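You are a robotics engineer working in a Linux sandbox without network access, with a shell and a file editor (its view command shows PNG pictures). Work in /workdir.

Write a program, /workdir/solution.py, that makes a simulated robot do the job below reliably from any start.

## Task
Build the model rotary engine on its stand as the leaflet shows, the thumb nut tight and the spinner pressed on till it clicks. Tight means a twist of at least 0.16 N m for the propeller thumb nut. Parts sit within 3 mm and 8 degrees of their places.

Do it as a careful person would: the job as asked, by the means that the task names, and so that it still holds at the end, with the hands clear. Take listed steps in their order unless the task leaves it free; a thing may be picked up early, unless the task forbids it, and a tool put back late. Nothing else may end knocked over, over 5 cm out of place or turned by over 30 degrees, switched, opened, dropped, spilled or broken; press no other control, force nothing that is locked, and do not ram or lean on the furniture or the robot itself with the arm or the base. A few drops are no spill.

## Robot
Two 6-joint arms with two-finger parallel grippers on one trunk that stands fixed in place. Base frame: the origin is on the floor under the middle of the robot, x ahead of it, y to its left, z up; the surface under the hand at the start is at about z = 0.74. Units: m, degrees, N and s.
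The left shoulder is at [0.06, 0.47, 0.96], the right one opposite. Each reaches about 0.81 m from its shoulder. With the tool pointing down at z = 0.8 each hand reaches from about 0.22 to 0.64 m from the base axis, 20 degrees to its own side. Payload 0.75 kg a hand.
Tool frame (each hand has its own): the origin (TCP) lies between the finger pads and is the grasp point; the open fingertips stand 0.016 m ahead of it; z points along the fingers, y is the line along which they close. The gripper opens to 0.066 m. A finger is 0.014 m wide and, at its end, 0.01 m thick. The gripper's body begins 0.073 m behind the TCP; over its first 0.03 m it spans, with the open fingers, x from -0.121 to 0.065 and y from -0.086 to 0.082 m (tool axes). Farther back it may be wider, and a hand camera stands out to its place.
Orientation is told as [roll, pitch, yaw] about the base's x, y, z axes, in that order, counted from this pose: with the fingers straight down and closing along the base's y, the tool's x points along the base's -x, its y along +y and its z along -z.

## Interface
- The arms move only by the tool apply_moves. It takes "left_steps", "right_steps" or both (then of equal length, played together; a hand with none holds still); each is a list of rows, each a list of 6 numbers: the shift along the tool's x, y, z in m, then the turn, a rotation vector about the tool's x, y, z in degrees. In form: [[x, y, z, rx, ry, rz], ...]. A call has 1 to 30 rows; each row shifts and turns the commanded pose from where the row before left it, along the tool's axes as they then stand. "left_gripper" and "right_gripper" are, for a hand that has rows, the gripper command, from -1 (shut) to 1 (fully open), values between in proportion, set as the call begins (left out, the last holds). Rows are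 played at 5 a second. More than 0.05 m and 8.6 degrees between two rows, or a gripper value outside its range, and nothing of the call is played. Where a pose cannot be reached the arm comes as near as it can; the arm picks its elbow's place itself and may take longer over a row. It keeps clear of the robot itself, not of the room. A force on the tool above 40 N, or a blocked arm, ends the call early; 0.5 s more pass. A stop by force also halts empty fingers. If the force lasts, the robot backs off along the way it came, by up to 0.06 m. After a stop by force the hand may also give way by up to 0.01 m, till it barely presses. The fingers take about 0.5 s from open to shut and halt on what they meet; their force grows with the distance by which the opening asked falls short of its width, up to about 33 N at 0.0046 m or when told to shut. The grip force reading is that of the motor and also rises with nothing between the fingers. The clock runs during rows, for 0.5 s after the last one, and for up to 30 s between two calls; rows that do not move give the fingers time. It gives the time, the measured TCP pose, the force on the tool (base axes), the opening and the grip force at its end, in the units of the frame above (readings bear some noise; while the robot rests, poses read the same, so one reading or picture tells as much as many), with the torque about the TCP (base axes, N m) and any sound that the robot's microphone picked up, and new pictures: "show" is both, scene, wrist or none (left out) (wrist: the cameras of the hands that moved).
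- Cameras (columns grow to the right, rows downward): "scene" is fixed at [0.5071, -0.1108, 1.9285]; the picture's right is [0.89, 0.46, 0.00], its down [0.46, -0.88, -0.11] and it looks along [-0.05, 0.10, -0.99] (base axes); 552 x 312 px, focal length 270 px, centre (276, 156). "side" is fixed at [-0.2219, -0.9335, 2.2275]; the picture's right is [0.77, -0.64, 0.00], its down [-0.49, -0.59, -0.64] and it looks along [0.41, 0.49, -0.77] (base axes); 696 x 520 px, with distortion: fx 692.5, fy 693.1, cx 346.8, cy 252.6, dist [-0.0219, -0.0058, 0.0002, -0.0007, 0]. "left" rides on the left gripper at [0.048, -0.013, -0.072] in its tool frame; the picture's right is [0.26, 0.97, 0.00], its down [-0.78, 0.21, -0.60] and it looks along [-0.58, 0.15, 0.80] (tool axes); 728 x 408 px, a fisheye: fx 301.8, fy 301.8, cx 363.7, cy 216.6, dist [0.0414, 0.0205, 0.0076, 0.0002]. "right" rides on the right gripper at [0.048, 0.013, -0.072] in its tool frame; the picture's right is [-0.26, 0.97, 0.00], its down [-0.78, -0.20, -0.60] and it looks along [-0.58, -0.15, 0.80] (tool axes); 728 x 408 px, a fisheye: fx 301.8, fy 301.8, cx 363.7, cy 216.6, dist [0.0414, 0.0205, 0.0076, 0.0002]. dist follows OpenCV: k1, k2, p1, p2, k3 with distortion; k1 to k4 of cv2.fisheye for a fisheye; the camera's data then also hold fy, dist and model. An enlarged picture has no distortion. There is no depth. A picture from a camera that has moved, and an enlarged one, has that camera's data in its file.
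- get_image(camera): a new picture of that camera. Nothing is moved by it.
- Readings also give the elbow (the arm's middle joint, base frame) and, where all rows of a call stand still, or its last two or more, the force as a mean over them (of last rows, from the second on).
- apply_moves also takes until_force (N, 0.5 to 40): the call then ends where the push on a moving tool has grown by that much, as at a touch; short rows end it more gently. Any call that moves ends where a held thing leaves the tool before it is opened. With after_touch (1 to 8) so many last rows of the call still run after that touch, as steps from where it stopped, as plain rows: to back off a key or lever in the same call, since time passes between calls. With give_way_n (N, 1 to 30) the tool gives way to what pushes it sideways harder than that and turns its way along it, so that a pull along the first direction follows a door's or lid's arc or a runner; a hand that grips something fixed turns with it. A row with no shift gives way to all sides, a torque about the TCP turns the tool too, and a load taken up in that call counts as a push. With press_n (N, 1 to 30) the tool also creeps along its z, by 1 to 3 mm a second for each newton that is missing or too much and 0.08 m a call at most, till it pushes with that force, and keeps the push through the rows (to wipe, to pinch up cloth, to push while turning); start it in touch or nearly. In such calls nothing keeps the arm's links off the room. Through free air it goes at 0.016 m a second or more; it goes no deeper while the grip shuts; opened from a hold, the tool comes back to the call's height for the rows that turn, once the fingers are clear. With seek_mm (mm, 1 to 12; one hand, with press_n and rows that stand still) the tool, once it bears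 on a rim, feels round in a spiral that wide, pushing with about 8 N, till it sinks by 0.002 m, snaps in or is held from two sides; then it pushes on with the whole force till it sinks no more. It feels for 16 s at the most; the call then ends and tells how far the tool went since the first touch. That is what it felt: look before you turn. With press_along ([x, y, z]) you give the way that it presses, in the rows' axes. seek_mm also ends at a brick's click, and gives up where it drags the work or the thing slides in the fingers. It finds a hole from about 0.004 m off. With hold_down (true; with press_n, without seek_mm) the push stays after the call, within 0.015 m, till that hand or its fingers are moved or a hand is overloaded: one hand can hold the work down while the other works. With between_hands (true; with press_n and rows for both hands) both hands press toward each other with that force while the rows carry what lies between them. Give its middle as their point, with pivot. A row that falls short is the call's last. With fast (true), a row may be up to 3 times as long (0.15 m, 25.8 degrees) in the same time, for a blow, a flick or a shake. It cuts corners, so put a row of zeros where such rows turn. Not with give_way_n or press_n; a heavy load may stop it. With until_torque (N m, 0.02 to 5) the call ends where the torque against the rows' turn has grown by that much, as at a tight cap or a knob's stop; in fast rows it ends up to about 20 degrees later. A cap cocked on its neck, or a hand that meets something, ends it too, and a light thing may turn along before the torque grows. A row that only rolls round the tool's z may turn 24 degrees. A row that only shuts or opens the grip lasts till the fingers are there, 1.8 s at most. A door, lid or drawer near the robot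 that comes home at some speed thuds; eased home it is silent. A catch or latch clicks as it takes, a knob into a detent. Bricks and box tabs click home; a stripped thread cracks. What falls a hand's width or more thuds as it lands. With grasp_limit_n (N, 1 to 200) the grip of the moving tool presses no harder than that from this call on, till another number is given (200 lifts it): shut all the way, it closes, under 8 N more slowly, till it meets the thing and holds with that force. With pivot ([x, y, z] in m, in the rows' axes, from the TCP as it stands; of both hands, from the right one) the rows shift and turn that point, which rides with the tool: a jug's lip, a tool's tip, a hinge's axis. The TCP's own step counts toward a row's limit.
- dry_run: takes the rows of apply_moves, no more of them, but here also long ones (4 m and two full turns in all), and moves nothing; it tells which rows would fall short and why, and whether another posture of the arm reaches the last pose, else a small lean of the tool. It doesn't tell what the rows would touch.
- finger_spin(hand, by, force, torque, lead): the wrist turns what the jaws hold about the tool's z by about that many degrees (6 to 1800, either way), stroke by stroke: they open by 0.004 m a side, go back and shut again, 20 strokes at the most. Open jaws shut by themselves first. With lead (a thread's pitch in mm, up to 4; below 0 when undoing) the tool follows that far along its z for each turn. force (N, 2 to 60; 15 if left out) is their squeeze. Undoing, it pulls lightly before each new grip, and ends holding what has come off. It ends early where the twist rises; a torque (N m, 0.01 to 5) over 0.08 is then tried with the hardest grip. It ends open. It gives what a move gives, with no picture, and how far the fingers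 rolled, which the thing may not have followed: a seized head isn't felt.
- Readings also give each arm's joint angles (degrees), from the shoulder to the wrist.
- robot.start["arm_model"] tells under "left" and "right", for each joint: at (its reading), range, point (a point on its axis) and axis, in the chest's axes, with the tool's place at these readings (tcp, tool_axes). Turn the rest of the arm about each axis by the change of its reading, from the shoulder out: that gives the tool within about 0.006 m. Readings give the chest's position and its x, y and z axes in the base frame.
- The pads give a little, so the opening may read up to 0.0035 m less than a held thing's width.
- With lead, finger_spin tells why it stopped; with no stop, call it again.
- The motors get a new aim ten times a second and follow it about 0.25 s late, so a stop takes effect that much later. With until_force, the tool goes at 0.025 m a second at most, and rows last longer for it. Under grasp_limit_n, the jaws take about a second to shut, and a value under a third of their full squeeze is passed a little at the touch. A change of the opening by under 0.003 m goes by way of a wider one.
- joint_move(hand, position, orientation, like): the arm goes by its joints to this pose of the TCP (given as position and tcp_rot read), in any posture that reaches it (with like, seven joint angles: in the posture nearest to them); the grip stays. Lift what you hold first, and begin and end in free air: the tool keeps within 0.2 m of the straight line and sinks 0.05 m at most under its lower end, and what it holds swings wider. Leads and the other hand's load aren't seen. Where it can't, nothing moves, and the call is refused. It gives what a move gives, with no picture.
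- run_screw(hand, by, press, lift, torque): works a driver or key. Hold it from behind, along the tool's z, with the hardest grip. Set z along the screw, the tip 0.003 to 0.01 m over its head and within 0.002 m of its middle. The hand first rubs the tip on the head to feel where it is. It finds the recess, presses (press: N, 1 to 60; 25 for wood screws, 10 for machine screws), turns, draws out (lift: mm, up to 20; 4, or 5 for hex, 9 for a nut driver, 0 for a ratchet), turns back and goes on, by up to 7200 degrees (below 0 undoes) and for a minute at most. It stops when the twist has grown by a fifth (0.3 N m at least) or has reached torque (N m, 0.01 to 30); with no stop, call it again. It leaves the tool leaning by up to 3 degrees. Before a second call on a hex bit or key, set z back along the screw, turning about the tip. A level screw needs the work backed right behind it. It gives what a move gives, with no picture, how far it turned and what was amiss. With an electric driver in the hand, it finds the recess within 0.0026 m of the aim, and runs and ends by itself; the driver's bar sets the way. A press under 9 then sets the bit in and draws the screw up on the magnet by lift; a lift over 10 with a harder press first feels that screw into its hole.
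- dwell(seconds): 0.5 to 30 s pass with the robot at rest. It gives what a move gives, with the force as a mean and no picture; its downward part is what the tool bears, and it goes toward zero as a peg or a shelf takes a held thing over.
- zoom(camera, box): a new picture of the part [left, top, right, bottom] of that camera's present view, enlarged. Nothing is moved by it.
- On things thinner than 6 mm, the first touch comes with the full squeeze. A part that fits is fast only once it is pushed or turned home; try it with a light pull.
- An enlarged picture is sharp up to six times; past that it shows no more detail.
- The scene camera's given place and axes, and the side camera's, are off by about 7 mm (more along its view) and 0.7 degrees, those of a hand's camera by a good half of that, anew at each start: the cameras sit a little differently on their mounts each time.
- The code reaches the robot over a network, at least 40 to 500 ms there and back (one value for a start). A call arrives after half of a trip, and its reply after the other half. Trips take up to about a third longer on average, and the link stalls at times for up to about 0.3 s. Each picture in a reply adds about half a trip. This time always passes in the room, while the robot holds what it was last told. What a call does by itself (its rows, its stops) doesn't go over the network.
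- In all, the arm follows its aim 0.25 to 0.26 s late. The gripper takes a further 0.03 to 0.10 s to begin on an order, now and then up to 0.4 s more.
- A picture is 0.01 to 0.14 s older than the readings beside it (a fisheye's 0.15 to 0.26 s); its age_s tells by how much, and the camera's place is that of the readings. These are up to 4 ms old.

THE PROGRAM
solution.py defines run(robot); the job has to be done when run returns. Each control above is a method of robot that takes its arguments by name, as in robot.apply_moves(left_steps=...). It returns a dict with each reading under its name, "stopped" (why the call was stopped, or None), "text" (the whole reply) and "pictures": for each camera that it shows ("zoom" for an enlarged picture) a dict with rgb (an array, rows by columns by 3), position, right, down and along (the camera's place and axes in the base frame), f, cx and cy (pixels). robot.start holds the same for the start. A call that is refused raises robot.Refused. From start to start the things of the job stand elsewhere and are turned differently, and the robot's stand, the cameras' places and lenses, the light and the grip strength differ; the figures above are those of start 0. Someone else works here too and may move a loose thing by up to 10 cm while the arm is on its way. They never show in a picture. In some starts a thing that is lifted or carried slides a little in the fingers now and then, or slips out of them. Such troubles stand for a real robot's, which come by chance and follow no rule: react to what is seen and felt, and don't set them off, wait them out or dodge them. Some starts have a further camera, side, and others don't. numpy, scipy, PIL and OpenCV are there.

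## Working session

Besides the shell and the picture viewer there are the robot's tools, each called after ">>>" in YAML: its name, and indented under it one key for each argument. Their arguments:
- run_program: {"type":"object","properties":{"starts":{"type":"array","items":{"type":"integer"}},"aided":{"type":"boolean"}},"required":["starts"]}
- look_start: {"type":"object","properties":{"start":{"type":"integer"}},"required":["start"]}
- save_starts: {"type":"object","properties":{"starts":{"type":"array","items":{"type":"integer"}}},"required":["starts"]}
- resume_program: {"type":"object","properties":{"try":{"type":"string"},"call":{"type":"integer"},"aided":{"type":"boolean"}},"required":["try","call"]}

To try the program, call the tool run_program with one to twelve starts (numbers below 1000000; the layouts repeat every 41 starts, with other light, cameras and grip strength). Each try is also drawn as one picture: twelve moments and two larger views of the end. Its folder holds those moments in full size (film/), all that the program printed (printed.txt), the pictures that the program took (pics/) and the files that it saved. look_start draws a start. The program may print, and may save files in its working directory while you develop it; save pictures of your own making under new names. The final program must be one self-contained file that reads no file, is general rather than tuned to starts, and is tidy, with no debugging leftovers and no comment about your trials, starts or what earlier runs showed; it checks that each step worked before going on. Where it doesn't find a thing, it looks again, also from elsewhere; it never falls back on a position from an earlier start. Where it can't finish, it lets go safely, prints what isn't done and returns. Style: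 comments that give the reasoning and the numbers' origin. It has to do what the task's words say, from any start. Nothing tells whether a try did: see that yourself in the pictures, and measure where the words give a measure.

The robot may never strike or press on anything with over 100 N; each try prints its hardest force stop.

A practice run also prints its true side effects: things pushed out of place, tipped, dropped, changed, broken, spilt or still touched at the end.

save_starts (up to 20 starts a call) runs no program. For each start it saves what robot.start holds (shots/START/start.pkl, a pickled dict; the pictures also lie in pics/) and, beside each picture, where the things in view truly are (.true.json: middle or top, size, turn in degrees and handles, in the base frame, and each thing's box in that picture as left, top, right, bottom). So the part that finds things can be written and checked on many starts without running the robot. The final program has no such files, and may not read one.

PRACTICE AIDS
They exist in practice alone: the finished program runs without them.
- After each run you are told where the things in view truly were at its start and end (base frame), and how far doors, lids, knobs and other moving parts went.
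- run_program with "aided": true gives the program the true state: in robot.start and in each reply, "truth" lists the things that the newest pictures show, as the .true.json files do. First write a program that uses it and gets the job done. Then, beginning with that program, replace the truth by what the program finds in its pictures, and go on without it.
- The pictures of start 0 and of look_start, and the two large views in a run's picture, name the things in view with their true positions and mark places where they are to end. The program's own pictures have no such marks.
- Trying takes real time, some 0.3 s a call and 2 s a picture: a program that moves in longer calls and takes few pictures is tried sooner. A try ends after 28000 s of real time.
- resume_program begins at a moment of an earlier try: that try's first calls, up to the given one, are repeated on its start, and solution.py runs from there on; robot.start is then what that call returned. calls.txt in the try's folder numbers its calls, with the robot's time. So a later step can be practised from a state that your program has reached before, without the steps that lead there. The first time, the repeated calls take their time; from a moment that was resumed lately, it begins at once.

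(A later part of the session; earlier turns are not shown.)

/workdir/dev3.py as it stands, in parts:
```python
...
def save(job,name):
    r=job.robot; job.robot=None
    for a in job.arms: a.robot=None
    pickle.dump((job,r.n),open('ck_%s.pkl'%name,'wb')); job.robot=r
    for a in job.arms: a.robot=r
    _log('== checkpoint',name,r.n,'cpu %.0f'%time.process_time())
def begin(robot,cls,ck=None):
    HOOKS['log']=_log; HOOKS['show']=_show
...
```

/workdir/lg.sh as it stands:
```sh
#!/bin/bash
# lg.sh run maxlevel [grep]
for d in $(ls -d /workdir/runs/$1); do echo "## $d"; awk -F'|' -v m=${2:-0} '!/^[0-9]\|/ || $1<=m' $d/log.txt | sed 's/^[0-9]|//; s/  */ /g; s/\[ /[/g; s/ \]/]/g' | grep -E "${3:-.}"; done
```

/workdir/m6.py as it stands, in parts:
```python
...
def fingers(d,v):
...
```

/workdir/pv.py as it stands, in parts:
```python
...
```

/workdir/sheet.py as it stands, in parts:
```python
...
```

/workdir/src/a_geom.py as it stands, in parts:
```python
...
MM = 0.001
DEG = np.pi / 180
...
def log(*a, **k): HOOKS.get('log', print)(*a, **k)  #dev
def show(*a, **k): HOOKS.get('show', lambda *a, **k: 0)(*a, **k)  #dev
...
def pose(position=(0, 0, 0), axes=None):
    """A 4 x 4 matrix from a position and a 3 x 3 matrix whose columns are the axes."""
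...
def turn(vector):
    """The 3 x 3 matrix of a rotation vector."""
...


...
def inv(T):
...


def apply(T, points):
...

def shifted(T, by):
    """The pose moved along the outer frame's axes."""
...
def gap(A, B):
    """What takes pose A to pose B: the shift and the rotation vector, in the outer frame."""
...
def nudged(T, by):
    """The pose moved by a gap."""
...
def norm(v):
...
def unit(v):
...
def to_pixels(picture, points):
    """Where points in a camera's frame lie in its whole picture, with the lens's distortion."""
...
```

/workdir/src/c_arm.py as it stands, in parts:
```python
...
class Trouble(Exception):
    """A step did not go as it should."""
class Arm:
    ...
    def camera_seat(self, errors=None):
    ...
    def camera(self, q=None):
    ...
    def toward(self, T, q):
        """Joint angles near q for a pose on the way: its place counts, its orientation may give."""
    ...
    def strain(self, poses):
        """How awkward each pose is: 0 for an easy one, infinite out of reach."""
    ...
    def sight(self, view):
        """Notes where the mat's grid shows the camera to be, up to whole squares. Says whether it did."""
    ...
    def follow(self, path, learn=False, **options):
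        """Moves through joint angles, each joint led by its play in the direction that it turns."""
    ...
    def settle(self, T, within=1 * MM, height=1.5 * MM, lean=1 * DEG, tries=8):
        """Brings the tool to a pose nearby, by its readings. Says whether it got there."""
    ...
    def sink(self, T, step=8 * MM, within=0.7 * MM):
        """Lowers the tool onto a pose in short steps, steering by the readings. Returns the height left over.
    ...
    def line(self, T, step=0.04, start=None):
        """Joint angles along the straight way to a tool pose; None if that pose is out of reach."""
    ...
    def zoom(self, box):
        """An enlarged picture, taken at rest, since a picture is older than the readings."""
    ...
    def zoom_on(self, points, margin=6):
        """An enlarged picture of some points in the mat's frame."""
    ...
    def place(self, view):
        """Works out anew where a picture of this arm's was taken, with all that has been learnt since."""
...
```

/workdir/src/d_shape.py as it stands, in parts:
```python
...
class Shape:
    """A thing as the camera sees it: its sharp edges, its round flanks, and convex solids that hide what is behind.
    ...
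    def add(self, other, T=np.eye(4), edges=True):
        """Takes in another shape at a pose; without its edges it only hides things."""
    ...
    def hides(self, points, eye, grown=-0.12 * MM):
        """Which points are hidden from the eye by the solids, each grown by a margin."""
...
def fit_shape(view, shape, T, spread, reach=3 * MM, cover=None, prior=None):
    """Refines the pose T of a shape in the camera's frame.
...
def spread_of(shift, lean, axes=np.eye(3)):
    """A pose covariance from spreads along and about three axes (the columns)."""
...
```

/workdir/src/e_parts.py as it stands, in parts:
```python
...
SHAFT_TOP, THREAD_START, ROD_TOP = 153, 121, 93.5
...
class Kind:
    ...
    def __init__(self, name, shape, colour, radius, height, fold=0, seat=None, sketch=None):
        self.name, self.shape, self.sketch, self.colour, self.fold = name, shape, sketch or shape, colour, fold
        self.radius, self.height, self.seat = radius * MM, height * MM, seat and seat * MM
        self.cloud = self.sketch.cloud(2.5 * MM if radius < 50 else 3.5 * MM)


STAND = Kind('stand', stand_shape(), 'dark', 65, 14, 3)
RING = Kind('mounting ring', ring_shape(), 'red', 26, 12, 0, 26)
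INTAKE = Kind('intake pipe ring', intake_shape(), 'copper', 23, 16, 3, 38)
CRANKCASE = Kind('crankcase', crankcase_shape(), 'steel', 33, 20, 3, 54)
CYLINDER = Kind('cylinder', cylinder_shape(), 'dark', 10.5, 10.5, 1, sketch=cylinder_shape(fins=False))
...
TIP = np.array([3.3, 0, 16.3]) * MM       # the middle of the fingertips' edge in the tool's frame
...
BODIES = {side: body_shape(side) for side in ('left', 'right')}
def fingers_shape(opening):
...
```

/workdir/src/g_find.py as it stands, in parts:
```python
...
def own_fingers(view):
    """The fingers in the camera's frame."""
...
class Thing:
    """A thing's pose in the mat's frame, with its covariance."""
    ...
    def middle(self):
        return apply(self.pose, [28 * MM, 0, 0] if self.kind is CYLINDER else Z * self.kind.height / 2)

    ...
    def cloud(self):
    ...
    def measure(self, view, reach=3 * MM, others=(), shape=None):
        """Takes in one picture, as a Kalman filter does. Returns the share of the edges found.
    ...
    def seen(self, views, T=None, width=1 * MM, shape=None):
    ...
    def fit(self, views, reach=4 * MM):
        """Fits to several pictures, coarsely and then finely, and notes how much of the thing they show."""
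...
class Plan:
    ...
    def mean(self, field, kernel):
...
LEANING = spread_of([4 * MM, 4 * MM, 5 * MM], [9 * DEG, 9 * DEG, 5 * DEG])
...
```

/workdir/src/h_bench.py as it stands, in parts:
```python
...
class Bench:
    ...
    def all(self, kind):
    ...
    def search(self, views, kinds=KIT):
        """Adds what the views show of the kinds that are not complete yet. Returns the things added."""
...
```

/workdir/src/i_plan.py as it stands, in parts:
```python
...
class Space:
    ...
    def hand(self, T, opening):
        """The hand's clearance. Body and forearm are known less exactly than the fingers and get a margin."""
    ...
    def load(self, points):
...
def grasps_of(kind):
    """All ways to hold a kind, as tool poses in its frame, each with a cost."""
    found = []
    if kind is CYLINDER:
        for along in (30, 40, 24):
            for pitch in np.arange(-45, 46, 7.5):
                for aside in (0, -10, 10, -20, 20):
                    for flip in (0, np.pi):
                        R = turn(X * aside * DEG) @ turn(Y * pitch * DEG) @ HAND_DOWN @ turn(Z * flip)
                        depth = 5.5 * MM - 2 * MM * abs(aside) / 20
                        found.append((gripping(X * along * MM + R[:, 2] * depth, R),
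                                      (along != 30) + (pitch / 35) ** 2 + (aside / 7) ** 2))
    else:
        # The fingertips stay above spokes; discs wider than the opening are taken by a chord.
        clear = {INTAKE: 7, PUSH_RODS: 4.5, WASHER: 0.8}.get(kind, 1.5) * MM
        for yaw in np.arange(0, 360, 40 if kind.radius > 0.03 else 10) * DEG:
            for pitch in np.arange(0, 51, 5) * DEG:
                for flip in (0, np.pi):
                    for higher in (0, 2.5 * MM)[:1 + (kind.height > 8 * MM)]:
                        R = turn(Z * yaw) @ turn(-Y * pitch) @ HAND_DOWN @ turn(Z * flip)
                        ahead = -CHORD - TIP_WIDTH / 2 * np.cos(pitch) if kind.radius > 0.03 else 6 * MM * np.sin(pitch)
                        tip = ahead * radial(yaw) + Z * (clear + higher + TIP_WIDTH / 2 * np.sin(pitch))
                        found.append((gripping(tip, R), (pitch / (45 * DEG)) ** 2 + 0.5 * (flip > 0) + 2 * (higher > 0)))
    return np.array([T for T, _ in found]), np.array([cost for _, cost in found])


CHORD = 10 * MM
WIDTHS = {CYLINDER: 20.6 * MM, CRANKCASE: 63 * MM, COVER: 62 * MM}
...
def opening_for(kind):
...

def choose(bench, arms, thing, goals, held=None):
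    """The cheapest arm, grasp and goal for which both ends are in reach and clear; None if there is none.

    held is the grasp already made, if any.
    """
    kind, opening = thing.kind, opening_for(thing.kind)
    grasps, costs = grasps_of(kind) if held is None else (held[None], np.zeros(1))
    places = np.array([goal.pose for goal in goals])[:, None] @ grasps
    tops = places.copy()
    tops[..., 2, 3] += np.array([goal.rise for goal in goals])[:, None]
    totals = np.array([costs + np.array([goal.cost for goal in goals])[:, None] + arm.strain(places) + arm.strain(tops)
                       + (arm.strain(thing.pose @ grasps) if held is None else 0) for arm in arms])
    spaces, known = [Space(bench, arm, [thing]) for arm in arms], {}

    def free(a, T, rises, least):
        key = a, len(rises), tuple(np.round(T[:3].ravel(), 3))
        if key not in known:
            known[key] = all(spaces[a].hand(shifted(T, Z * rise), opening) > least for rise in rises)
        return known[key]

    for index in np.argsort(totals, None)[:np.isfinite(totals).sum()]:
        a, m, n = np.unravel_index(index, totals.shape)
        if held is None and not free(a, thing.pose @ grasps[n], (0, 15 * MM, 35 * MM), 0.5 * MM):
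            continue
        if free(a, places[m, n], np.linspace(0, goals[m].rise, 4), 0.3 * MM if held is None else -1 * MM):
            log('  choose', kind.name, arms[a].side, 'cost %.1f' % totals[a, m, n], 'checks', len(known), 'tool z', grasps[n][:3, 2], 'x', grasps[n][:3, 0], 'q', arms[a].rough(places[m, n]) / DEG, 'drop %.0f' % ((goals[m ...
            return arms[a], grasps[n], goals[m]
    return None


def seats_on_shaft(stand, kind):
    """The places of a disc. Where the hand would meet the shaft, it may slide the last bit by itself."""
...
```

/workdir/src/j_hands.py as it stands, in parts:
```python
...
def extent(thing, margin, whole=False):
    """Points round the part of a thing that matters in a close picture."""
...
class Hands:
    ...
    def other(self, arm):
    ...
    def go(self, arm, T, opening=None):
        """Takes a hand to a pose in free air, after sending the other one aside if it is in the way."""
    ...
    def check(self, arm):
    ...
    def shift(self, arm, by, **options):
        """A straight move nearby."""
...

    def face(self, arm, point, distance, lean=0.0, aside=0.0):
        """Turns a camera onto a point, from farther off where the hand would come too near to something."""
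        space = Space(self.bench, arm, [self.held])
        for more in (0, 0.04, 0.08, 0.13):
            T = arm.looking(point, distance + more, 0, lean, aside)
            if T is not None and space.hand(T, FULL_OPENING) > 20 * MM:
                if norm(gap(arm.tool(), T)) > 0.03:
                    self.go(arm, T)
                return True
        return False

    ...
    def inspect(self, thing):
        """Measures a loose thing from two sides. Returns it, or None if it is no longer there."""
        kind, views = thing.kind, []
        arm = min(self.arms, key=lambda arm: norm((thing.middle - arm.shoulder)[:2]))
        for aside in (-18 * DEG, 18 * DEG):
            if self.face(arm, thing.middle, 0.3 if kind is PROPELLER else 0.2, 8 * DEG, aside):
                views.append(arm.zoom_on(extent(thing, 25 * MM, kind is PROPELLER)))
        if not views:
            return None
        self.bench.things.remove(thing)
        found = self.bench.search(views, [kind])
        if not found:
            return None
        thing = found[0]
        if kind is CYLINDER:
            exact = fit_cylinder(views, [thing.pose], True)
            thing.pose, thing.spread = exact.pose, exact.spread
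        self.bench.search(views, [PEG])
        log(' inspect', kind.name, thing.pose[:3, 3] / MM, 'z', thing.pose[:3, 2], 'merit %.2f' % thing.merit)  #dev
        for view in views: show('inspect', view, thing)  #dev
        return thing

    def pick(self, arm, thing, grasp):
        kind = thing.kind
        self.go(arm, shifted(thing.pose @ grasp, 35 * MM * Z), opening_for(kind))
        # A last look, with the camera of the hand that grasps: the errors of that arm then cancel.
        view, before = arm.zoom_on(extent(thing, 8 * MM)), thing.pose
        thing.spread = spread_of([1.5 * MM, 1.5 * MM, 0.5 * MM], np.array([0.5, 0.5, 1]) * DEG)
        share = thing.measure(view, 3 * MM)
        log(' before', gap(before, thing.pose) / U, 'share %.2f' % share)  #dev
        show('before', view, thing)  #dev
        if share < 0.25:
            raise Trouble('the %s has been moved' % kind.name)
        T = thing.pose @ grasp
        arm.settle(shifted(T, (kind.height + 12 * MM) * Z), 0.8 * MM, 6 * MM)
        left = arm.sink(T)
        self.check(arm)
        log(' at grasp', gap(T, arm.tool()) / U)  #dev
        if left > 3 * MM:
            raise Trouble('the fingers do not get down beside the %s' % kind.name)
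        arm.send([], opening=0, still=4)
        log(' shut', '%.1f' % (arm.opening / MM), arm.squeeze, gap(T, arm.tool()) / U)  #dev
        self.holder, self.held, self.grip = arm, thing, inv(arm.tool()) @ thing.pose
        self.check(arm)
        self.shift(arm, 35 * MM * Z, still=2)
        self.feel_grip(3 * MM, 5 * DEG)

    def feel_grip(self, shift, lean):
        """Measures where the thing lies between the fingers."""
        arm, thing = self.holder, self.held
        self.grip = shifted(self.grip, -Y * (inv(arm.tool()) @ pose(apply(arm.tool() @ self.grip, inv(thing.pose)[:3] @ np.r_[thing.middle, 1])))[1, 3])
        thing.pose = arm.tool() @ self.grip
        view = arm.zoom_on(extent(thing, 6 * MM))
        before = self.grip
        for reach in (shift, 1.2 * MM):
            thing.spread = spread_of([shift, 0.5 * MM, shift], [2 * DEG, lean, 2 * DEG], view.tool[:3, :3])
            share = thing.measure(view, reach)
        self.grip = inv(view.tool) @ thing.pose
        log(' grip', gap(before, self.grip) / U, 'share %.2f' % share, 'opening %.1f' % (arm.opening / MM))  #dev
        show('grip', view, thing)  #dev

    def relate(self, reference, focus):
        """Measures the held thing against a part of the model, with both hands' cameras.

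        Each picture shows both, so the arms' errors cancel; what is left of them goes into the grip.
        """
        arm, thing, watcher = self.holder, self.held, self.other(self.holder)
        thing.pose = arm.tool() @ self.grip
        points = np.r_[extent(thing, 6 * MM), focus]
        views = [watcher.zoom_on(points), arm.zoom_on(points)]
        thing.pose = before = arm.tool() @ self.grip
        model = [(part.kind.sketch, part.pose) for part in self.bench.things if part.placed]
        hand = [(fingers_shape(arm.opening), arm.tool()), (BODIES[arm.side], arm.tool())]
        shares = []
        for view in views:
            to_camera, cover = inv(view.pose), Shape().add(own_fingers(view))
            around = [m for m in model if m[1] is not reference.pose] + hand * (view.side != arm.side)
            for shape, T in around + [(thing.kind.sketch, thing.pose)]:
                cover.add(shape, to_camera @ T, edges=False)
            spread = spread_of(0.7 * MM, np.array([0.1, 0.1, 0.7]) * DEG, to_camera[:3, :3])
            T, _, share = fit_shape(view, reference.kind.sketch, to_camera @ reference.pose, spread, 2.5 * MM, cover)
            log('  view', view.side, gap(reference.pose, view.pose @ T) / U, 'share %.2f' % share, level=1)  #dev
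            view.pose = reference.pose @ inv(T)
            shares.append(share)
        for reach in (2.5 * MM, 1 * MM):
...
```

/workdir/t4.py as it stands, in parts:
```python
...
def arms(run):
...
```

```bash
cd /workdir && python3 - <<'E'
p='src/j_hands.py'; s=open(p).read()
a=s.index("        self.shift(arm, 35 * MM * Z, still=2)\n"); 
s=s[:a]+'''        self.shift(arm, 35 * MM * Z, still=2)
        # The fingers have centred the thing between them.
        self.grip = shifted(self.grip, -Y * apply(self.grip, kind.middle)[1])
        self.find_grip([arm.zoom_on(extent(self.carried(), 12 * MM))])

    def carried(self):
        """The held thing, at the pose that the readings and the grip give."""
        self.held.pose = self.holder.tool() @ self.grip
        return self.held

    def tool_for(self, T):
        """The tool's pose that brings the held thing to a pose."""
        return T @ inv(self.grip)

    def occluders(self, view, without=None):
        """What may hide something from a view: the model so far, and the other arm's hand."""
        shapes = [(part.kind.sketch, part.pose) for part in self.bench.things if part.placed and part is not without]
        arm = self.arms[view.side == 'right']
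        return shapes + [(fingers_shape(arm.opening), arm.tool()), (BODIES[arm.side], arm.tool())]

    def find_grip(self, views):
        """Measures where the thing lies between the fingers. Says whether the pictures showed it well.

        It may have slid along the pads or tipped between them, so a poor fit leads to a wider search.
        """
        tool, kind, expected = self.holder.tool(), self.held.kind, self.carried().pose
        others = [self.occluders(view) for view in views]

        def fitted(T, reaches):
            trial = Thing(kind, T, None)
            for reach in reaches:
                trial.spread = spread_of([reach, 0.8 * MM, reach], np.array([3, 4, 2]) * DEG, tool[:3, :3])
                trial.share = np.mean([trial.measure(view, reach, hiding, kind.shape if reach < 1.1 * MM else None)
                                       for view, hiding in zip(views, others)])
            return trial

        fits = [fitted(expected, (1.5 * MM, 1 * MM)), fitted(expected, (3 * MM, 1 * MM))]
        if max(fit.share for fit in fits) < 0.6:
            pad = apply(tool, TIP - 4 * MM * Z)
            seeds = [pose(pad + tool[:3, :3] @ [x * MM, 0, z * MM], turn(tool[:3, 1] * angle * DEG)) @ pose(-pad) @ expected
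                     for x in range(-9, 10, 3) for z in range(-6, 10, 3) for angle in range(-14, 15, 7)]
            seeds.sort(key=lambda T: -self.held.seen(views[-1:], T, 1.5 * MM))
            fits += [fitted(T, (3 * MM, 1 * MM)) for T in seeds[:4]]
        best = max(fits, key=lambda fit: fit.share)
        if best.share > 0.3:
            self.grip = inv(tool) @ best.pose
        log(' grip', gap(expected, best.pose) / U, np.array([fit.share for fit in fits]), 'opening %.1f' % (self.holder.opening / MM))  #dev
        for view in views: show('grip', view, self.carried())  #dev
        return best.share > 0.3

    def relate(self, reference, focus):
        """Measures the held thing against a part of the model, with both hands' cameras.

        Each picture shows both, so the arms' errors cancel; what is left of them goes into the grip.
        """
        points = np.r_[extent(self.carried(), 10 * MM), focus]
        views = [self.other(self.holder).zoom_on(points), self.holder.zoom_on(points)]
        for view in views:
            to_camera, cover = inv(view.pose), Shape().add(own_fingers(view))
            for shape, T in self.occluders(view, reference) + [(self.held.kind.sketch, self.carried().pose)]:
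                cover.add(shape, to_camera @ T, edges=False)
            spread = spread_of(0.7 * MM, np.array([0.1, 0.1, 0.5]) * DEG, to_camera[:3, :3])
            T, _, share = fit_shape(view, reference.kind.sketch, to_camera @ reference.pose, spread, 2 * MM, cover)
            log('  view', view.side, gap(reference.pose, view.pose @ T) / U, 'share %.2f' % share, level=1)  #dev
            if share > 0.35:
                view.pose = reference.pose @ inv(T)
        return self.find_grip(views)

    def let_go(self, T):
        """Opens, lifts the hand clear, and notes the thing as lying at a pose."""
        arm, thing = self.holder, self.held
        arm.follow([arm.q], opening=opening_for(thing.kind), still=3)
        thing.pose, self.holder, self.held = T, None, None
        self.shift(arm, 30 * MM * Z)
'''
open(p,'w').write(s)
p='src/e_parts.py'; s=open(p).read()
s=s.replace("""        self.cloud = self.sketch.cloud(2.5 * MM if radius < 50 else 3.5 * MM)
""","""        self.middle = 28 * MM * X if fold == 1 else self.height / 2 * Z
        self.cloud = self.sketch.cloud(2.5 * MM if radius < 50 else 3.5 * MM)
""")
open(p,'w').write(s)
p='src/g_find.py'; s=open(p).read()
s=s.replace("apply(self.pose, [28 * MM, 0, 0] if self.kind is CYLINDER else Z * self.kind.height / 2)","apply(self.pose, self.kind.middle)")
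open(p,'w').write(s)
E
cat > src/k_build.py <<'E'
from j_hands import *

# ---------------------------------------------------------------- building the engine


class Builder(Hands):

    @property
    def stand(self):
        return self.bench.all(STAND)[0]

    def on_axis(self, height):
        return apply(self.stand.pose, Z * height * MM)

    def above(self, T):
        """How far the held thing is above a pose."""
        return self.carried().pose[2, 3] - T[2, 3]

    def slide_down(self, T):
        """Takes the held thing down what guides it, and rocks it a little where it sticks. Returns the height left."""
        arm, stalls = self.holder, 0
        while self.above(T) > 0.7 * MM and stalls < 3:
            left = self.above(T)
            # The arm gives about 0.3 N for each millimetre that it is held back.
            low = shifted(T, Z * (left - min(left + 1 * MM, 18 * MM) - 4 * MM * stalls))
            if stalls:
                rocks = np.array([[1, 0, 2], [0, 1, -2], [-1, 0, 2], [0, -1, -2], [0, 0, 0]]) * 1.2 * DEG * stalls
                path = [arm.toward(self.tool_for(nudged(low, np.r_[0, 0, 0, rock])), arm.q) for rock in rocks.repeat(2, 0)]
            else:
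                path = arm.line(self.tool_for(low), 5 * MM) or [arm.toward(self.tool_for(low), arm.q)]
            arm.follow(path, still=1)
            self.check(arm)
            stalls = stalls + 1 if left - self.above(T) < 0.3 * min(left, 12 * MM) else 0
            log('   slide', gap(T, self.carried().pose) / U, stalls, level=1)  #dev
        return self.above(T)

    def line_up(self, T, reference, focus, within):
        """Holds the thing just above a pose, measuring and correcting till the pictures agree."""
        arm = self.holder
        for _ in range(4):
            before = self.grip
            self.relate(reference, focus)
            arm.settle(self.tool_for(shifted(T, 5 * MM * Z)), within, 2.5 * MM, 0.8 * DEG)
            self.check(arm)
            log(' over', gap(T, self.carried().pose) / U)  #dev
            if norm(gap(before, self.grip)[:3]) < 1 * MM and _:
                return

    def fit_disc(self, kind):
        self.stand.placed = True
        thing = self.inspect(self.bench.all(kind)[0])
        goals = seats_on_shaft(self.stand, kind)
        arm, grasp, goal = choose(self.bench, self.arms, thing, goals)
        self.pick(arm, thing, grasp)
        _, _, goal = choose(self.bench, [arm], thing, goals, inv(self.grip))
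        self.face(self.other(arm), self.on_axis(110), 0.36, 50 * DEG)

        def at(height):
            return shifted(goal.seat, Z * (height * MM - kind.seat))

        self.go(arm, self.tool_for(at(SHAFT_TOP + 14)))
        entry = ROD_TOP if kind is RING else SHAFT_TOP
        if kind is RING:
            arm.follow(arm.line(self.tool_for(at(entry + 14)), 8 * MM), learn=True, still=2)
        focus = np.array([self.on_axis(entry - 30)])
        self.line_up(at(entry), self.stand, focus, 0.5 * MM)
        left = arm.sink(self.tool_for(at(entry - 8)), 4 * MM, 2 * MM)
        log(' entry left %.1f' % (left / MM))  #dev
        left = self.slide_down(goal.pose)
        log(' left %.1f' % (left / MM))  #dev
        self.relate(self.stand, np.array([self.on_axis(SHAFT_TOP)]))
        log(' seen', gap(goal.seat, self.carried().pose) / U)  #dev
        self.let_go(goal.seat)
        thing.placed = True
        view = self.other(arm).zoom_on(extent(thing, 30 * MM))  #dev
        t = Thing(kind, goal.seat, LEANING); share = t.measure(view, 2 * MM, self.occluders(view, thing))  #dev
        log(' placed', gap(goal.seat, t.pose) / U, share); show('placed', view, thing)  #dev
E
cat > solution.py <<'E'
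import sys; sys.path.insert(0,'/workdir')
from dev3 import *
@guarded
def run(robot):
    job=begin(robot,Builder,'/workdir/runs/018_start4/ck_survey.pkl')
    for k in (RING,INTAKE,CRANKCASE):
        job.fit_disc(k); save(job,k.name.split()[0])
E
```

```text
(no output)
```

>>> resume_program:
  try: "018_start4"
  call: 42
  aided: true

```text
start 4: the program ran to its end; ended at 279 s after 128 calls; force stops 0; side effects: rotary case is still touched; picture: runs/020_start4/film.png
truly, at the start (base frame, m): mounting ring middle [0.439, 0.454, 0.755], turned 132.0 degrees; intake pipe ring middle [0.653, 0.446, 0.757], turned 103.0 degrees; crankcase middle [0.585, -0.049, 0.759], turned -90.0 degrees; finned cylinder middle [0.382, 0.383, 0.763], turned -175.0 degrees; finned cylinder middle [0.326, 0.264, 0.763], turned -177.0 degrees; finned cylinder middle [0.373, 0.11, 0.763], turned 93.0 degrees; finned cylinder middle [0.44, 0.582, 0.754], turned 1.0 degrees; finned cylinder middle [0.46, 0.242, 0.763], turned -69.0 degrees; finned cylinder middle [0.308, 0.376, 0.763], turned -144.0 degrees; finned cylinder middle [0.333, 0.527, 0.763], turned -99.0 degrees; finned cylinder middle [0.454, 0.341, 0.763], turned 18.0 degrees; finned cylinder middle [0.511, 0.572, 0.76], turned 95.0 degrees; crankcase cover middle [0.485, -0.054, 0.754], turned -90.0 degrees; push rod ring middle [0.582, -0.292, 0.756], turned -122.0 degrees; propeller boss middle [0.333, -0.171, 0.754], turned 87.0 degrees; wooden propeller middle [0.394, -0.091, 0.756], turned -89.0 degrees
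truly, at the end (base frame, m): mounting ring middle [0.51, 0.123, 0.833], turned 62.0 degrees; intake pipe ring middle [0.547, 0.143, 0.816], turned 133.0 degrees; crankcase middle [0.586, -0.049, 0.759], turned -92.0 degrees; finned cylinder middle [0.382, 0.383, 0.763], turned -175.0 degrees; finned cylinder middle [0.326, 0.264, 0.763], turned -177.0 degrees; finned cylinder middle [0.373, 0.11, 0.763], turned 93.0 degrees; finned cylinder middle [0.44, 0.582, 0.754], turned 1.0 degrees; finned cylinder middle [0.46, 0.242, 0.763], turned -69.0 degrees; finned cylinder middle [0.308, 0.376, 0.763], turned -144.0 degrees; finned cylinder middle [0.333, 0.527, 0.763], turned -99.0 degrees; finned cylinder middle [0.454, 0.341, 0.763], turned 18.0 degrees; finned cylinder middle [0.511, 0.572, 0.76], turned 95.0 degrees; crankcase cover middle [0.485, -0.054, 0.754], turned -90.0 degrees; push rod ring middle [0.582, -0.292, 0.756], turned -122.0 degrees; propeller boss middle [0.333, -0.171, 0.754], turned 87.0 degrees; wooden propeller middle [0.394, -0.091, 0.756], turned -89.0 degrees
kdir/src/k_build.py", line 54, in fit_disc
    self.pick(arm, thing, grasp)
    ~~~~~~~~~^^^^^^^^^^^^^^^^^^^
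  File "/workdir/src/j_hands.py", line 161, in pick
    raise Trouble('the fingers do not get down beside the %s' % kind.name)
c_arm.Trouble: the fingers do not get down beside the crankcase
```

```bash
cd /workdir && ./lg.sh '020*' 1 | cut -c1-150
```

```text
## /workdir/runs/020_start4
48|79 inspect mounting ring [438.93 449.22 -1.71] z [-0. -0. 1.] merit 0.62
48|79 choose mounting ring left cost 3.1 checks 1237 tool z [-0.11 0.63 -0.77] x [0.13 -0.75 -0.64] q [51.48 53.67 63.69 -41.54 68.1 110.27] drop 0
51|97 before [0.68 -1.94 -0.02 0.03 -0.02 0.] share 0.79
55|101 at grasp [-1.49 0.53 -0.26 0.38 0.84 -0.44]
56|103 shut 50.9 30.5 [-0.81 0.51 -0.37 0.39 0.73 -0.39]
59|105 grip [-0.01 -0.35 0.43 -0.03 0.68 0.24] [0.72 0.72] opening 50.9
59|105 choose mounting ring left cost 0.2 checks 1 tool z [-0.11 0.64 -0.76] x [0.12 -0.75 -0.65] q [51.5 53.55 64.32 -42.23 67.5 110.37] drop 0
69|128 view right [0. 0. -0. -0. -0. -0.] share 0.00
69|128 view left [-1.34 -1.55 0.38 0.01 -0.08 0.27] share 0.48
69|128 grip [1.33 1.54 -0.36 -0.02 0.14 0.02] [0.36 0.36 0.36 0.36 0.16 0.36] opening 50.5
72|133 over [-0.15 0.08 5.65 -0.04 -0.04 -0.48]
77|136 view right [0. -0. 0. -0. -0. 0.] share 0.00
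77|136 view left [-1.45 -1.59 0.29 0. -0.09 0.3] share 0.51
77|136 grip [0.17 0.04 0.06 0.01 0. 0.] [0.36 0.37 0.37 0.37 0.36 0.37] opening 50.6
77|136 over [-0.25 0.3 6. -0.04 -0.02 -0.5]
84|145 entry left 5.1
85|147 slide [6.73 0.58 58.55 0.15 -1.24 -0.07] 0
86|148 slide [6.93 0.49 57.38 0.28 -1.23 -0.23] 1
87|151 slide [7.76 -0.44 56.54 0.27 -1.69 -0.4] 2
88|155 slide [8.89 -1.51 55.34 0.36 -1.59 -0.68] 3
88|155 left 55.3
93|157 view right [0. -0. 0. 0. 0. -0.] share 0.00
93|157 view left [-0.65 -1.83 -0.38 0.01 -0.05 0.43] share 0.35
93|157 grip [-2.26 -2.11 8.45 -8.81 14.81 0.38] [0.07 0.08 0.17 0.16 0.15 0.17] opening 49.3
93|157 seen [8.96 -1.94 55.41 0.23 -1.57 -0.65]
97|164 placed [0. -0. 0. 0. 0. 0.] 0.0
97|164 == checkpoint mounting 97 cpu 26
103|174 inspect intake pipe ring [653.22 439.04 -1.58] z [0.16 0. 0.99] merit 0.71
103|174 choose intake pipe ring left cost 0.8 checks 102 tool z [-0.2 -0.54 -0.82] x [0.28 0.77 -0.57] q [49.95 50.93 63.69 -36.15 67.79 105.59] drop 
106|185 before [-2.22 -0.36 0.03 -0.01 -0.02 0.01] share 0.80
111|190 at grasp [-0.42 -0.28 -0.32 -0.19 -0.28 0.09]
112|191 shut 45.9 30.2 [-0.32 -0.24 -0.62 -0.19 -0.3 0.3]
117|196 grip [-0.18 -0.74 -0.1 0.03 -0.1 0.08] [0.8 0.8] opening 45.9
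117|196 choose intake pipe ring left cost 0.2 checks 1 tool z [-0.2 -0.54 -0.82] x [0.27 0.77 -0.58] q [50.02 50.79 64.17 -36.46 67.54 106.24] drop 0
127|218 view right [0. -0. -0. 0. -0. -0.] share 0.00
127|218 view left [-0. -0. 0. -0. -0. 0.] share 0.00
127|218 grip [-0.06 -0.07 0. -0.03 0.03 -0.05] [0.41 0.41 0.41 0.41 0.41 0.41] opening 45.9
128|222 over [-0.11 0.03 3.09 0.08 0.05 0.01]
134|226 view right [0. 0. -0. 0. -0. 0.] share 0.00
134|226 view left [-0. -0. -0. 0. 0. -0.] share 0.00
134|226 grip [-0.01 -0.01 0.01 -0.01 0.01 0.01] [0.41 0.41 0.41 0.41 0.41 0.41] opening 45.9
135|230 over [-0.06 0.53 4.24 0.3 -0.08 -0.1]
139|233 entry left 6.7
140|235 slide [4.15 -1.07 113.61 -0.91 -1.67 -0.24] 1
141|238 slide [5.52 0.04 112.93 -0.79 -2.07 -0.88] 2
142|241 slide [7.7 1.59 111.47 -0.86 -2.34 -0.35] 3
142|241 left 111.5
147|244 view right [0. -0. 0. 0. 0. 0.] share 0.00
147|244 view left [0.06 -0.03 0.01 0. 0. 0.03] share 0.18
147|244 grip [-1.44 -0.98 1.2 -4.84 6.27 -0.87] [0.09 0.12 0.41 0.42 0.42 0.41] opening 46.1
147|244 seen [6.75 0.71 112.66 -5.76 3.91 -1.05]
151|251 placed [0.49 -0.1 0.42 -0.28 0.24 0.85] 0.39573119074047136
151|251 == checkpoint intake 151 cpu 46
158|265 inspect crankcase [586.16 -54.77 -0.] z [0. 0. 1.] merit 0.62
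158|265 choose crankcase right cost 3.5 checks 3 tool z [0.59 0.49 -0.64] x [-0.49 -0.41 -0.77] q [46.07 63.23 44.38 40.33 32.88 -43.64] drop 0
161|271 before [-0.22 0.29 0.06 0.07 -0.03 0.02] share 0.91
170|279 at grasp [1.07 -0.08 5.51 0.62 -2.02 0.56]
170|279 Traceback (most recent call last):
 File "/workdir/dev3.py", line 41, in run
 try: f(robot)
 ~^^^^^^^
 File "solution.py", line 7, in run
 job.fit_disc(k); save(job,k.name.split()[0])
 ~~~~~~~~~~~~^^^
 File "/workdir/src/k_build.py", line 54, in fit_disc
 self.pick(arm, thing, grasp)
 ~~~~~~~~~^^^^^^^^^^^^^^^^^^^
 File "/workdir/src/j_hands.py", line 161, in pick
 raise Trouble('the fingers do not get down beside the %s' % kind.name)
c_arm.Trouble: the fingers do not get down beside the crankcase
```

```bash
cd /workdir && python3 - <<'E'
import pickle
L=pickle.load(open('runs/020_start4/views.pkl','rb')); print([(i,d['tag'],d['side'][0]) for i,d in enumerate(L)])
E
python3 pv.py '020*' 4 0.5 0-2 4-5 8-9 24
```

```text
[(0, 'inspect', 'l'), (1, 'inspect', 'l'), (2, 'before', 'l'), (3, 'grip', 'l'), (4, 'grip', 'r'), (5, 'grip', 'l'), (6, 'grip', 'r'), (7, 'grip', 'l'), (8, 'grip', 'r'), (9, 'grip', 'l'), (10, 'placed', 'r'), (11, 'inspect', 'l'), (12, 'inspect', 'l'), (13, 'before', 'l'), (14, 'grip', 'l'), (15, 'grip', 'r'), (16, 'grip', 'l'), (17, 'grip', 'r'), (18, 'grip', 'l'), (19, 'grip', 'r'), (20, 'grip', 'l'), (21, 'placed', 'r'), (22, 'inspect', 'r'), (23, 'inspect', 'r'), (24, 'before', 'r')]
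```

View /workdir/v/a.png

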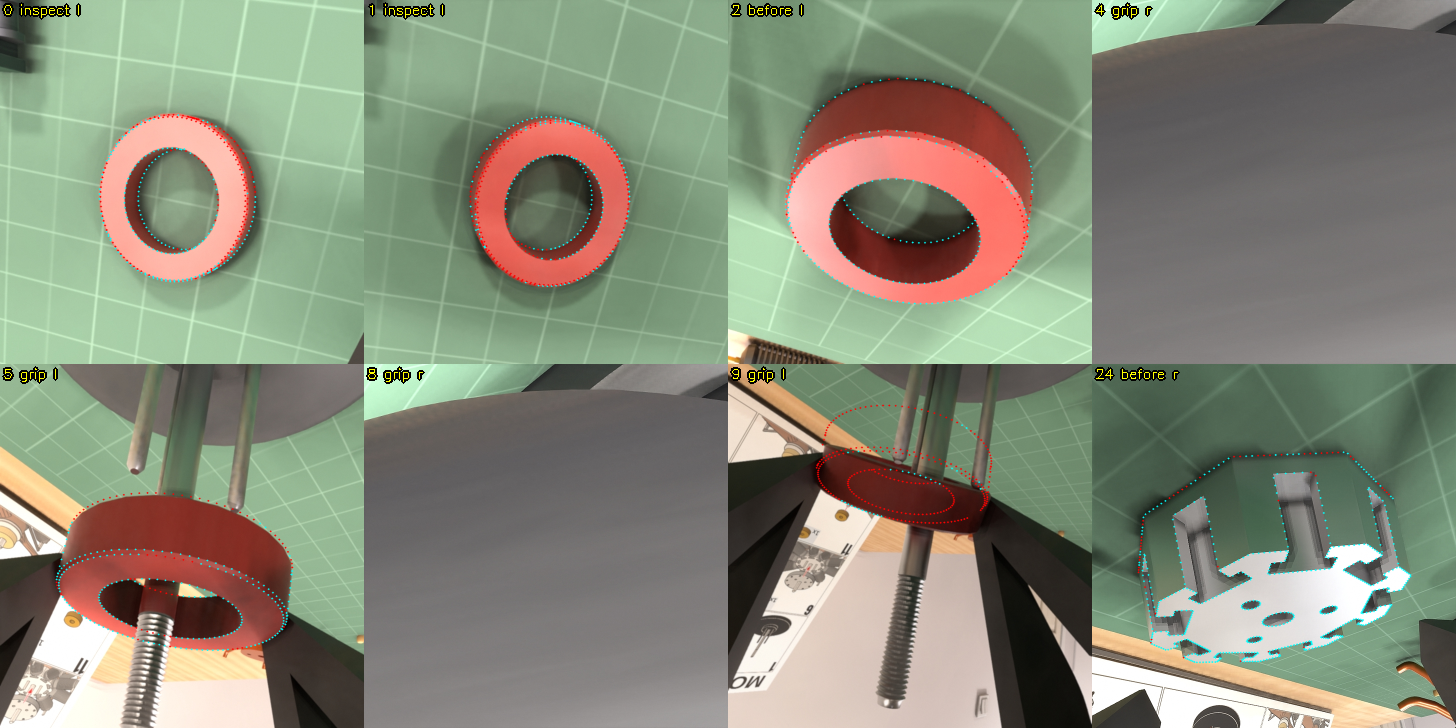

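```bash
cd /workdir && python3 - <<'E'
p='src/i_plan.py'; s=open(p).read()
s=s.replace("for yaw in np.arange(0, 360, 40 if kind.radius > 0.03 else 10) * DEG:","for yaw in NINTHS + np.pi if kind.radius > 0.03 else np.arange(0, 360, 10) * DEG:")
s=s.replace("CHORD = 10 * MM","CHORD = 12 * MM")
s=s.replace("""+ arm.strain(places) + arm.strain(tops)
""","""+ arm.strain(places) + arm.strain(tops)
                       + crossing(arm, places)
""")
s=s.replace("""def choose(bench""","""def crossing(arm, poses):
    \"\"\"A cost for a hand that leans toward the other arm, whose camera is to watch from there.\"\"\"
    toward_other = unit((arm.shoulder * [1, -1, 1] - poses[..., :3, 3])[..., :2])
    return (np.maximum(-np.sum(poses[..., :2, 2] * toward_other, -1) - 0.1, 0) / 0.2) ** 2


def choose(bench""")
open(p,'w').write(s)
p='src/j_hands.py'; s=open(p).read()
s=s.replace("""    def face(self, arm""","""    def take_bearings(self, arm):
        \"\"\"Sights the mat's grid from the present posture, since an arm's errors change with its posture.\"\"\"
        grid = self.bench.middle + np.stack(np.meshgrid(*[np.arange(-size, size, 0.02) for size in MAT_SIZE / 2], 0), -1).reshape(-1, 3)
        local = apply(inv(arm.tool()), grid)
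        seen = apply(inv(arm.camera()), grid)
        pixels, size = to_pixels(arm.lens, seen), np.array(arm.lens['rgb'].shape[1::-1])
        clear = (np.all((pixels > 0) & (pixels < size), 1) & (unit(seen)[:, 2] > 0.5)
                 & ~fingers_shape(arm.opening).hides(local, arm.camera_seat()[:3, 3]))
        if clear.sum() > 30:
            middle = np.clip(np.average(pixels[clear], 0, norm(seen[clear]) ** -3), 140, size - 140)
            view, before = arm.zoom([*(middle - 140), *(middle + 140)]), arm.tool()
            ok = arm.sight(view)
            log('  bearings', arm.side, ok, gap(before, arm.tool()) / U, gap(arm.camera(), arm.sightings[-1][1]) / U, level=1); show('bearings', view)  #dev

    def face(self, arm""")
s=s.replace("""        # A last look, with""","""        self.take_bearings(arm)
        # A last look, with""")
s=s.replace("""                views.append(arm.zoom_on(extent(thing, 25 * MM, kind is PROPELLER)))
        if not views:""","""                self.take_bearings(arm)
                views.append(arm.zoom_on(extent(thing, 25 * MM, kind is PROPELLER)))
        for view in views:
            arm.place(view)
        if not views:""")
open(p,'w').write(s)
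p='src/k_build.py'; s=open(p).read()
s=s.replace("""        self.face(self.other(arm), self.on_axis(110), 0.36, 50 * DEG)
""","""        self.face(self.other(arm), self.on_axis(110), 0.36, 50 * DEG)
        self.take_bearings(self.other(arm))
""")
a=s.index("        focus = np.array([self.on_axis(entry - 30)])"); b=s.index("        left = self.slide_down(goal.pose)")
s=s[:a]+"""        self.take_bearings(arm)
        focus = np.array([self.on_axis(entry - 30)])
        for _ in range(4):
            self.line_up(at(entry), self.stand, focus, 0.5 * MM)
            left = arm.sink(self.tool_for(at(entry - 8)), 4 * MM, 2 * MM)
            log(' entry left %.1f' % (left / MM), gap(at(entry - 8), self.carried().pose) / U)  #dev
            if left < 3 * MM:
                break
            arm.follow(arm.line(self.tool_for(at(entry + 8)), 5 * MM), still=2)
        else:
            raise Trouble('the %s does not go onto the stand' % kind.name)
"""+s[b:]
open(p,'w').write(s)
E
```

```text
(no output)
```

>>> resume_program:
  try: "018_start4"
  call: 42
  aided: true

```text
start 4: the program ran to its end; ended at 330 s after 206 calls; force stops 0; side effects: none; picture: runs/021_start4/film.png
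truly, at the start (base frame, m): mounting ring middle [0.439, 0.454, 0.755], turned 132.0 degrees; intake pipe ring middle [0.653, 0.446, 0.757], turned 103.0 degrees; crankcase middle [0.585, -0.049, 0.759], turned -90.0 degrees; finned cylinder middle [0.382, 0.383, 0.763], turned -175.0 degrees; finned cylinder middle [0.326, 0.264, 0.763], turned -177.0 degrees; finned cylinder middle [0.373, 0.11, 0.763], turned 93.0 degrees; finned cylinder middle [0.44, 0.582, 0.754], turned 1.0 degrees; finned cylinder middle [0.46, 0.242, 0.763], turned -69.0 degrees; finned cylinder middle [0.308, 0.376, 0.763], turned -144.0 degrees; finned cylinder middle [0.333, 0.527, 0.763], turned -99.0 degrees; finned cylinder middle [0.454, 0.341, 0.763], turned 18.0 degrees; finned cylinder middle [0.511, 0.572, 0.76], turned 95.0 degrees; crankcase cover middle [0.485, -0.054, 0.754], turned -90.0 degrees; push rod ring middle [0.582, -0.292, 0.756], turned -122.0 degrees; propeller boss middle [0.333, -0.171, 0.754], turned 87.0 degrees; wooden propeller middle [0.394, -0.091, 0.756], turned -89.0 degrees
truly, at the end (base frame, m): mounting ring middle [0.507, 0.125, 0.781], turned -86.0 degrees; intake pipe ring middle [0.508, 0.127, 0.795], turned 31.0 degrees; crankcase middle [0.507, 0.126, 0.813], turned -89.0 degrees; finned cylinder middle [0.382, 0.384, 0.763], turned -175.0 degrees; finned cylinder middle [0.326, 0.264, 0.763], turned -177.0 degrees; finned cylinder middle [0.373, 0.11, 0.763], turned 93.0 degrees; finned cylinder middle [0.44, 0.582, 0.754], turned 1.0 degrees; finned cylinder middle [0.46, 0.242, 0.763], turned -69.0 degrees; finned cylinder middle [0.308, 0.377, 0.763], turned -144.0 degrees; finned cylinder middle [0.333, 0.527, 0.763], turned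 -99.0 degrees; finned cylinder middle [0.454, 0.341, 0.763], turned 18.0 degrees; finned cylinder middle [0.512, 0.572, 0.76], turned 95.0 degrees; crankcase cover middle [0.485, -0.054, 0.754], turned -90.0 degrees; push rod ring middle [0.582, -0.292, 0.756], turned -122.0 degrees; propeller boss middle [0.333, -0.171, 0.754], turned 87.0 degrees; wooden propeller middle [0.394, -0.091, 0.756], turned -89.0 degrees
```

```bash
cd /workdir && ./lg.sh '021*' 1 | cut -c1-170
```

```text
## /workdir/runs/021_start4
45|75 bearings left True [0.32 0.04 1.73 0.01 -0.03 -0.01] [-0.02 -0.22 0.17 0.02 -0.02 -0.02]
50|80 bearings left True [-0.13 0.11 0.68 0. 0.01 -0.] [-0.04 0.21 0.09 -0.03 0.04 -0.01]
52|81 inspect mounting ring [439.16 449.19 -0.11] z [-0. -0. 1.] merit 0.72
52|81 choose mounting ring left cost 1.2 checks 573 tool z [-0.11 0.63 -0.77] x [0.13 -0.75 -0.64] q [23.97 55.95 59.94 43.29 71.21 -110.45] drop 0
55|95 bearings left True [-0.32 -0.01 0.28 -0.03 0.02 -0.01] [-0.15 -0.01 0.21 -0.04 0.01 0.01]
57|96 before [0.25 -0.02 0.02 0.02 -0. 0.] share 0.81
65|104 at grasp [-0.75 0.23 0.27 0.2 0.53 0.09]
66|105 shut 50.7 30.1 [-0.24 0.12 0.4 0.25 0.48 0.04]
69|108 grip [-0.01 -0.2 0.05 0.07 -0.05 -0.02] [0.73 0.73] opening 50.7
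69|108 choose mounting ring left cost 0.2 checks 1 tool z [-0.12 0.64 -0.76] x [0.13 -0.75 -0.65] q [23.91 55.72 60.54 43.75 70.7 -111.16] drop 0
72|114 bearings right False [0. 0. 0. 0. 0. 0.] [159.97 -171.76 12.56 -51.33 2.03 37.01]
78|134 bearings left True [0.03 -0.03 0.16 0.02 -0.02 0.] [0.08 -0.76 1.98 0.67 -0.06 0.05]
84|137 view right [0.27 -0.2 0.39 -0.01 -0.08 -0.27] share 0.62
84|137 view left [-0.59 -0.55 -0.11 -0. -0.03 -0.26] share 0.71
84|137 grip [0.94 0.77 0.17 0.11 -0.07 -0.01] [0.7 0.7] opening 50.7
85|139 over [-0.13 0.09 5.79 0.23 -0.17 -0.33]
91|143 view right [0.36 -0.57 -0.07 -0.05 -0.05 -0.23] share 0.64
91|143 view left [-0.45 -0.55 -0.16 -0. -0.02 -0.24] share 0.72
91|143 grip [-0.16 -0.07 0.04 0. -0.03 0.] [0.7 0.7] opening 50.7
93|145 over [0.18 0.26 3.66 0.27 0.15 -0.32]
96|148 entry left 0.8 [-0.47 0.16 0.8 0.41 0.34 -0.14]
97|150 slide [-0.7 0.5 41.62 0.52 0.57 0.] 0
98|151 slide [0.55 0.9 23.71 0.41 0.5 0.21] 0
99|153 slide [1.15 -0.15 6.85 0.16 0.07 0.27] 0
100|154 slide [0.48 0.2 0.53 0.15 0.14 0.07] 0
100|154 left 0.5
105|157 view right [0.14 -0.24 0.01 -0.07 -0.02 -0.08] share 0.75
105|157 view left [-0.23 -0.75 0.06 -0.07 -0.07 -0.45] share 0.72
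105|157 grip [-0.48 -0.04 -0.37 0.2 -0.08 0.] [0.71 0.71] opening 50.7
105|157 seen [-0.09 -0.21 0.08 0.18 0.12 0.12]
109|161 placed [0.14 -0.37 -0.36 0.26 -0.38 0.38] 0.7116968937213601
109|161 == checkpoint mounting 109 cpu 16
113|170 bearings left True [-0.33 0.23 0.03 0.02 -0.01 0.01] [-0.66 -0.1 -0.04 0.06 -0.06 0.05]
118|175 bearings left True [-0.08 -0.01 -0.35 -0. 0.03 0.] [-0.28 -0.64 -0.51 0.1 0.07 0.02]
120|176 inspect intake pipe ring [652.53 439.24 0.28] z [0.16 0. 0.99] merit 0.83
120|176 choose intake pipe ring left cost 0.8 checks 87 tool z [-0.1 -0.56 -0.82] x [0.14 0.81 -0.57] q [29.92 36.57 92.69 47.01 28.03 -74.68] drop 0
123|186 before [-0.8 -0.09 -0.3 0.02 -0.01 0.05] share 0.82
131|194 at grasp [-0.27 0.47 -1.14 0.07 0.54 -0.26]
132|195 shut 46.5 30.3 [0.48 0.18 -1.08 0.14 0.35 -0.34]
136|199 grip [0.83 -0.05 -0.64 0.16 -0.46 -0.16] [0.79 0.79] opening 46.5
136|199 choose intake pipe ring left cost 0.2 checks 1 tool z [-0.1 -0.55 -0.83] x [0.15 0.81 -0.56] q [30.06 36.72 92.11 45.01 28.52 -72.88] drop 0
139|201 bearings right False [0. 0. 0. 0. 0. 0.] [159.5 -174.36 15.03 -51.09 1.79 37.07]
142|209 bearings left True [0.22 0.02 -0.01 -0. -0.04 0.01] [0.33 0.28 0.17 0.02 -0.03 -0.01]
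148|213 view right [0.27 -0.09 0.08 -0.02 -0.02 0.] share 0.66
148|213 view left [-0.33 -0.66 -0.12 -0.02 0.02 0.01] share 0.54
148|213 grip [0.7 0.67 0.47 -0.05 -0.06 -0.01] [0.44 0.69] opening 46.5
150|216 over [-0.35 0.12 3.53 0.15 -0.1 -0.35]
155|218 view right [0.22 -0.04 0.05 -0. 0. -0.] share 0.56
155|218 view left [-0.34 -0.27 -0.06 0. 0.02 -0.03] share 0.44
155|218 grip [-0.1 -0.26 -0.07 -0.06 -0.05 0.09] [0.79 0.79] opening 46.5
156|221 over [-0.02 0.44 4.15 0.09 0.22 0.14]
159|223 entry left 0.1 [0.93 0.09 0.25 -1.59 -1.66 -0.16]
160|225 slide [-0.17 0.96 88.57 -0.07 -0.34 -0.18] 0
161|226 slide [1.53 -0.78 81.39 -0.7 -0.79 -0.49] 0
162|228 slide [0.32 -0.37 63.22 -0.24 -0.3 -0.15] 0
163|230 slide [0.49 -0.31 43.22 -0.15 -0.14 -0.26] 0
164|231 slide [0.54 -0.64 24.14 -0.04 -0.29 -0.34] 0
165|233 slide [0.86 -0.64 7.95 0.08 -0.33 -0.07] 0
166|234 slide [0.83 -0.72 0.92 0. -0.31 -0.07] 0
167|235 slide [0.91 -0.67 0.48 -0.28 -0.27 0.08] 0
167|235 left 0.5
172|238 view right [0.74 -0.06 -0.31 -0.07 -0.05 -0.03] share 0.73
172|238 view left [-0.61 -0.1 0.04 -0.03 -0.03 -0.99] share 0.67
172|238 grip [-0.24 0.62 0.08 1.19 0.3 0.79] [0.69 0.7] opening 46.6
172|238 seen [0.24 0.28 0.27 0.85 0.16 1.05]
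176|243 placed [0.58 0.27 -0.26 -0.11 -0.21 -0.02] 0.6977647936217944
176|243 == checkpoint intake 176 cpu 28
180|253 bearings right True [-0.01 -0.05 0.09 0. -0.01 0.01] [0.13 -0.07 -0.12 0.03 0. 0.03]
185|258 bearings right True [-0.19 -0.17 -0.26 -0. -0.01 0.04] [-0.4 -0.36 0.06 0.01 0.03 0.07]
187|259 inspect crankcase [585.69 -54.61 -0.23] z [0. 0. 1.] merit 0.67
187|259 choose crankcase right cost 3.4 checks 2 tool z [0.72 0.26 -0.64] x [-0.6 -0.22 -0.77] q [52.09 59.55 51.76 -3.78 21.82 13.43] drop 0
190|265 bearings right False [0. 0. 0. 0. 0. 0.] [27.43 -44.84 94.28 -10.65 30.59 7.05]
192|266 before [0.33 0.98 0.73 0.12 -0.1 0.09] share 0.93
197|271 at grasp [-0.62 -2.24 -2.74 -0.7 0.96 0.24]
198|273 shut 62.2 30.4 [-0.16 -1.35 -2.48 -0.52 0.93 0.1]
201|276 grip [1.03 0.9 0.57 1.93 -1.69 -0.6] [0.86 0.86] opening 61.8
201|276 choose crankcase right cost 1.0 checks 1 tool z [0.68 0.26 -0.69] x [-0.65 -0.24 -0.72] q [51.76 60.58 48.15 0.64 27.81 8.93] drop 0
204|280 bearings left False [0. 0. 0. 0. 0. 0.] [180.11 -98.01 -109.89 0.69 -3.54 -29.79]
208|288 bearings right True [-0.11 0.01 -0.1 -0.01 0.01 0.01] [0.11 0.21 -0.23 0.01 0.05 0.09]
214|292 view left [0.28 0.09 -0.01 -0.01 0.02 0.] share 0.56
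214|292 view right [0.12 0.1 -0.01 -0.02 -0.01 -0.25] share 0.72
214|292 grip [0.33 0.14 -0.06 -0.34 0.34 0.24] [0.84 0.84] opening 61.8
216|295 over [0.19 -0.19 5.41 0.09 0. 0.06]
223|299 view left [0.1 0.27 -0.29 -0.01 0.01 0.03] share 0.48
223|299 view right [0.17 0.23 -0.02 -0.01 0.01 0.01] share 0.66
223|299 grip [0.09 0.63 0.06 2.19 -1.76 -0.04] [0.83 0.83] opening 61.8
230|307 over [0.22 0.03 3.98 -0.15 -0.1 0.15]
234|311 entry left 1.7 [-0.23 0.7 1.97 0.31 -0.38 0.44]
235|313 slide [-0.55 -0.44 75.29 0.24 -0.22 0.24] 0
236|314 slide [0.19 0.86 65.49 0.51 -0.58 0.24] 0
237|316 slide [1.43 2.26 66.04 1.08 -0.99 0.12] 1
238|319 slide [1.76 2.33 65.65 1.4 -1.07 -0.12] 2
239|323 slide [3.01 3.16 65.02 1.7 -1.3 0.06] 3
239|323 left 65.0
244|325 view left [0.23 0.03 0.18 0.04 -0.03 0.16] share 0.13
244|325 view right [0.11 -0.38 0.18 0.02 0.01 0.2] share 0.56
244|325 grip [-0.72 -0.55 0.94 -1.99 1.41 -0.21] [0.82 0.82] opening 61.9
244|325 seen [2.37 2.62 65.87 -0.27 0.12 -0.15]
248|330 placed [1.31 1.25 0.06 0.09 -0.06 0.96] 0.8432140972959539
248|330 == checkpoint crankcase 248 cpu 38
```

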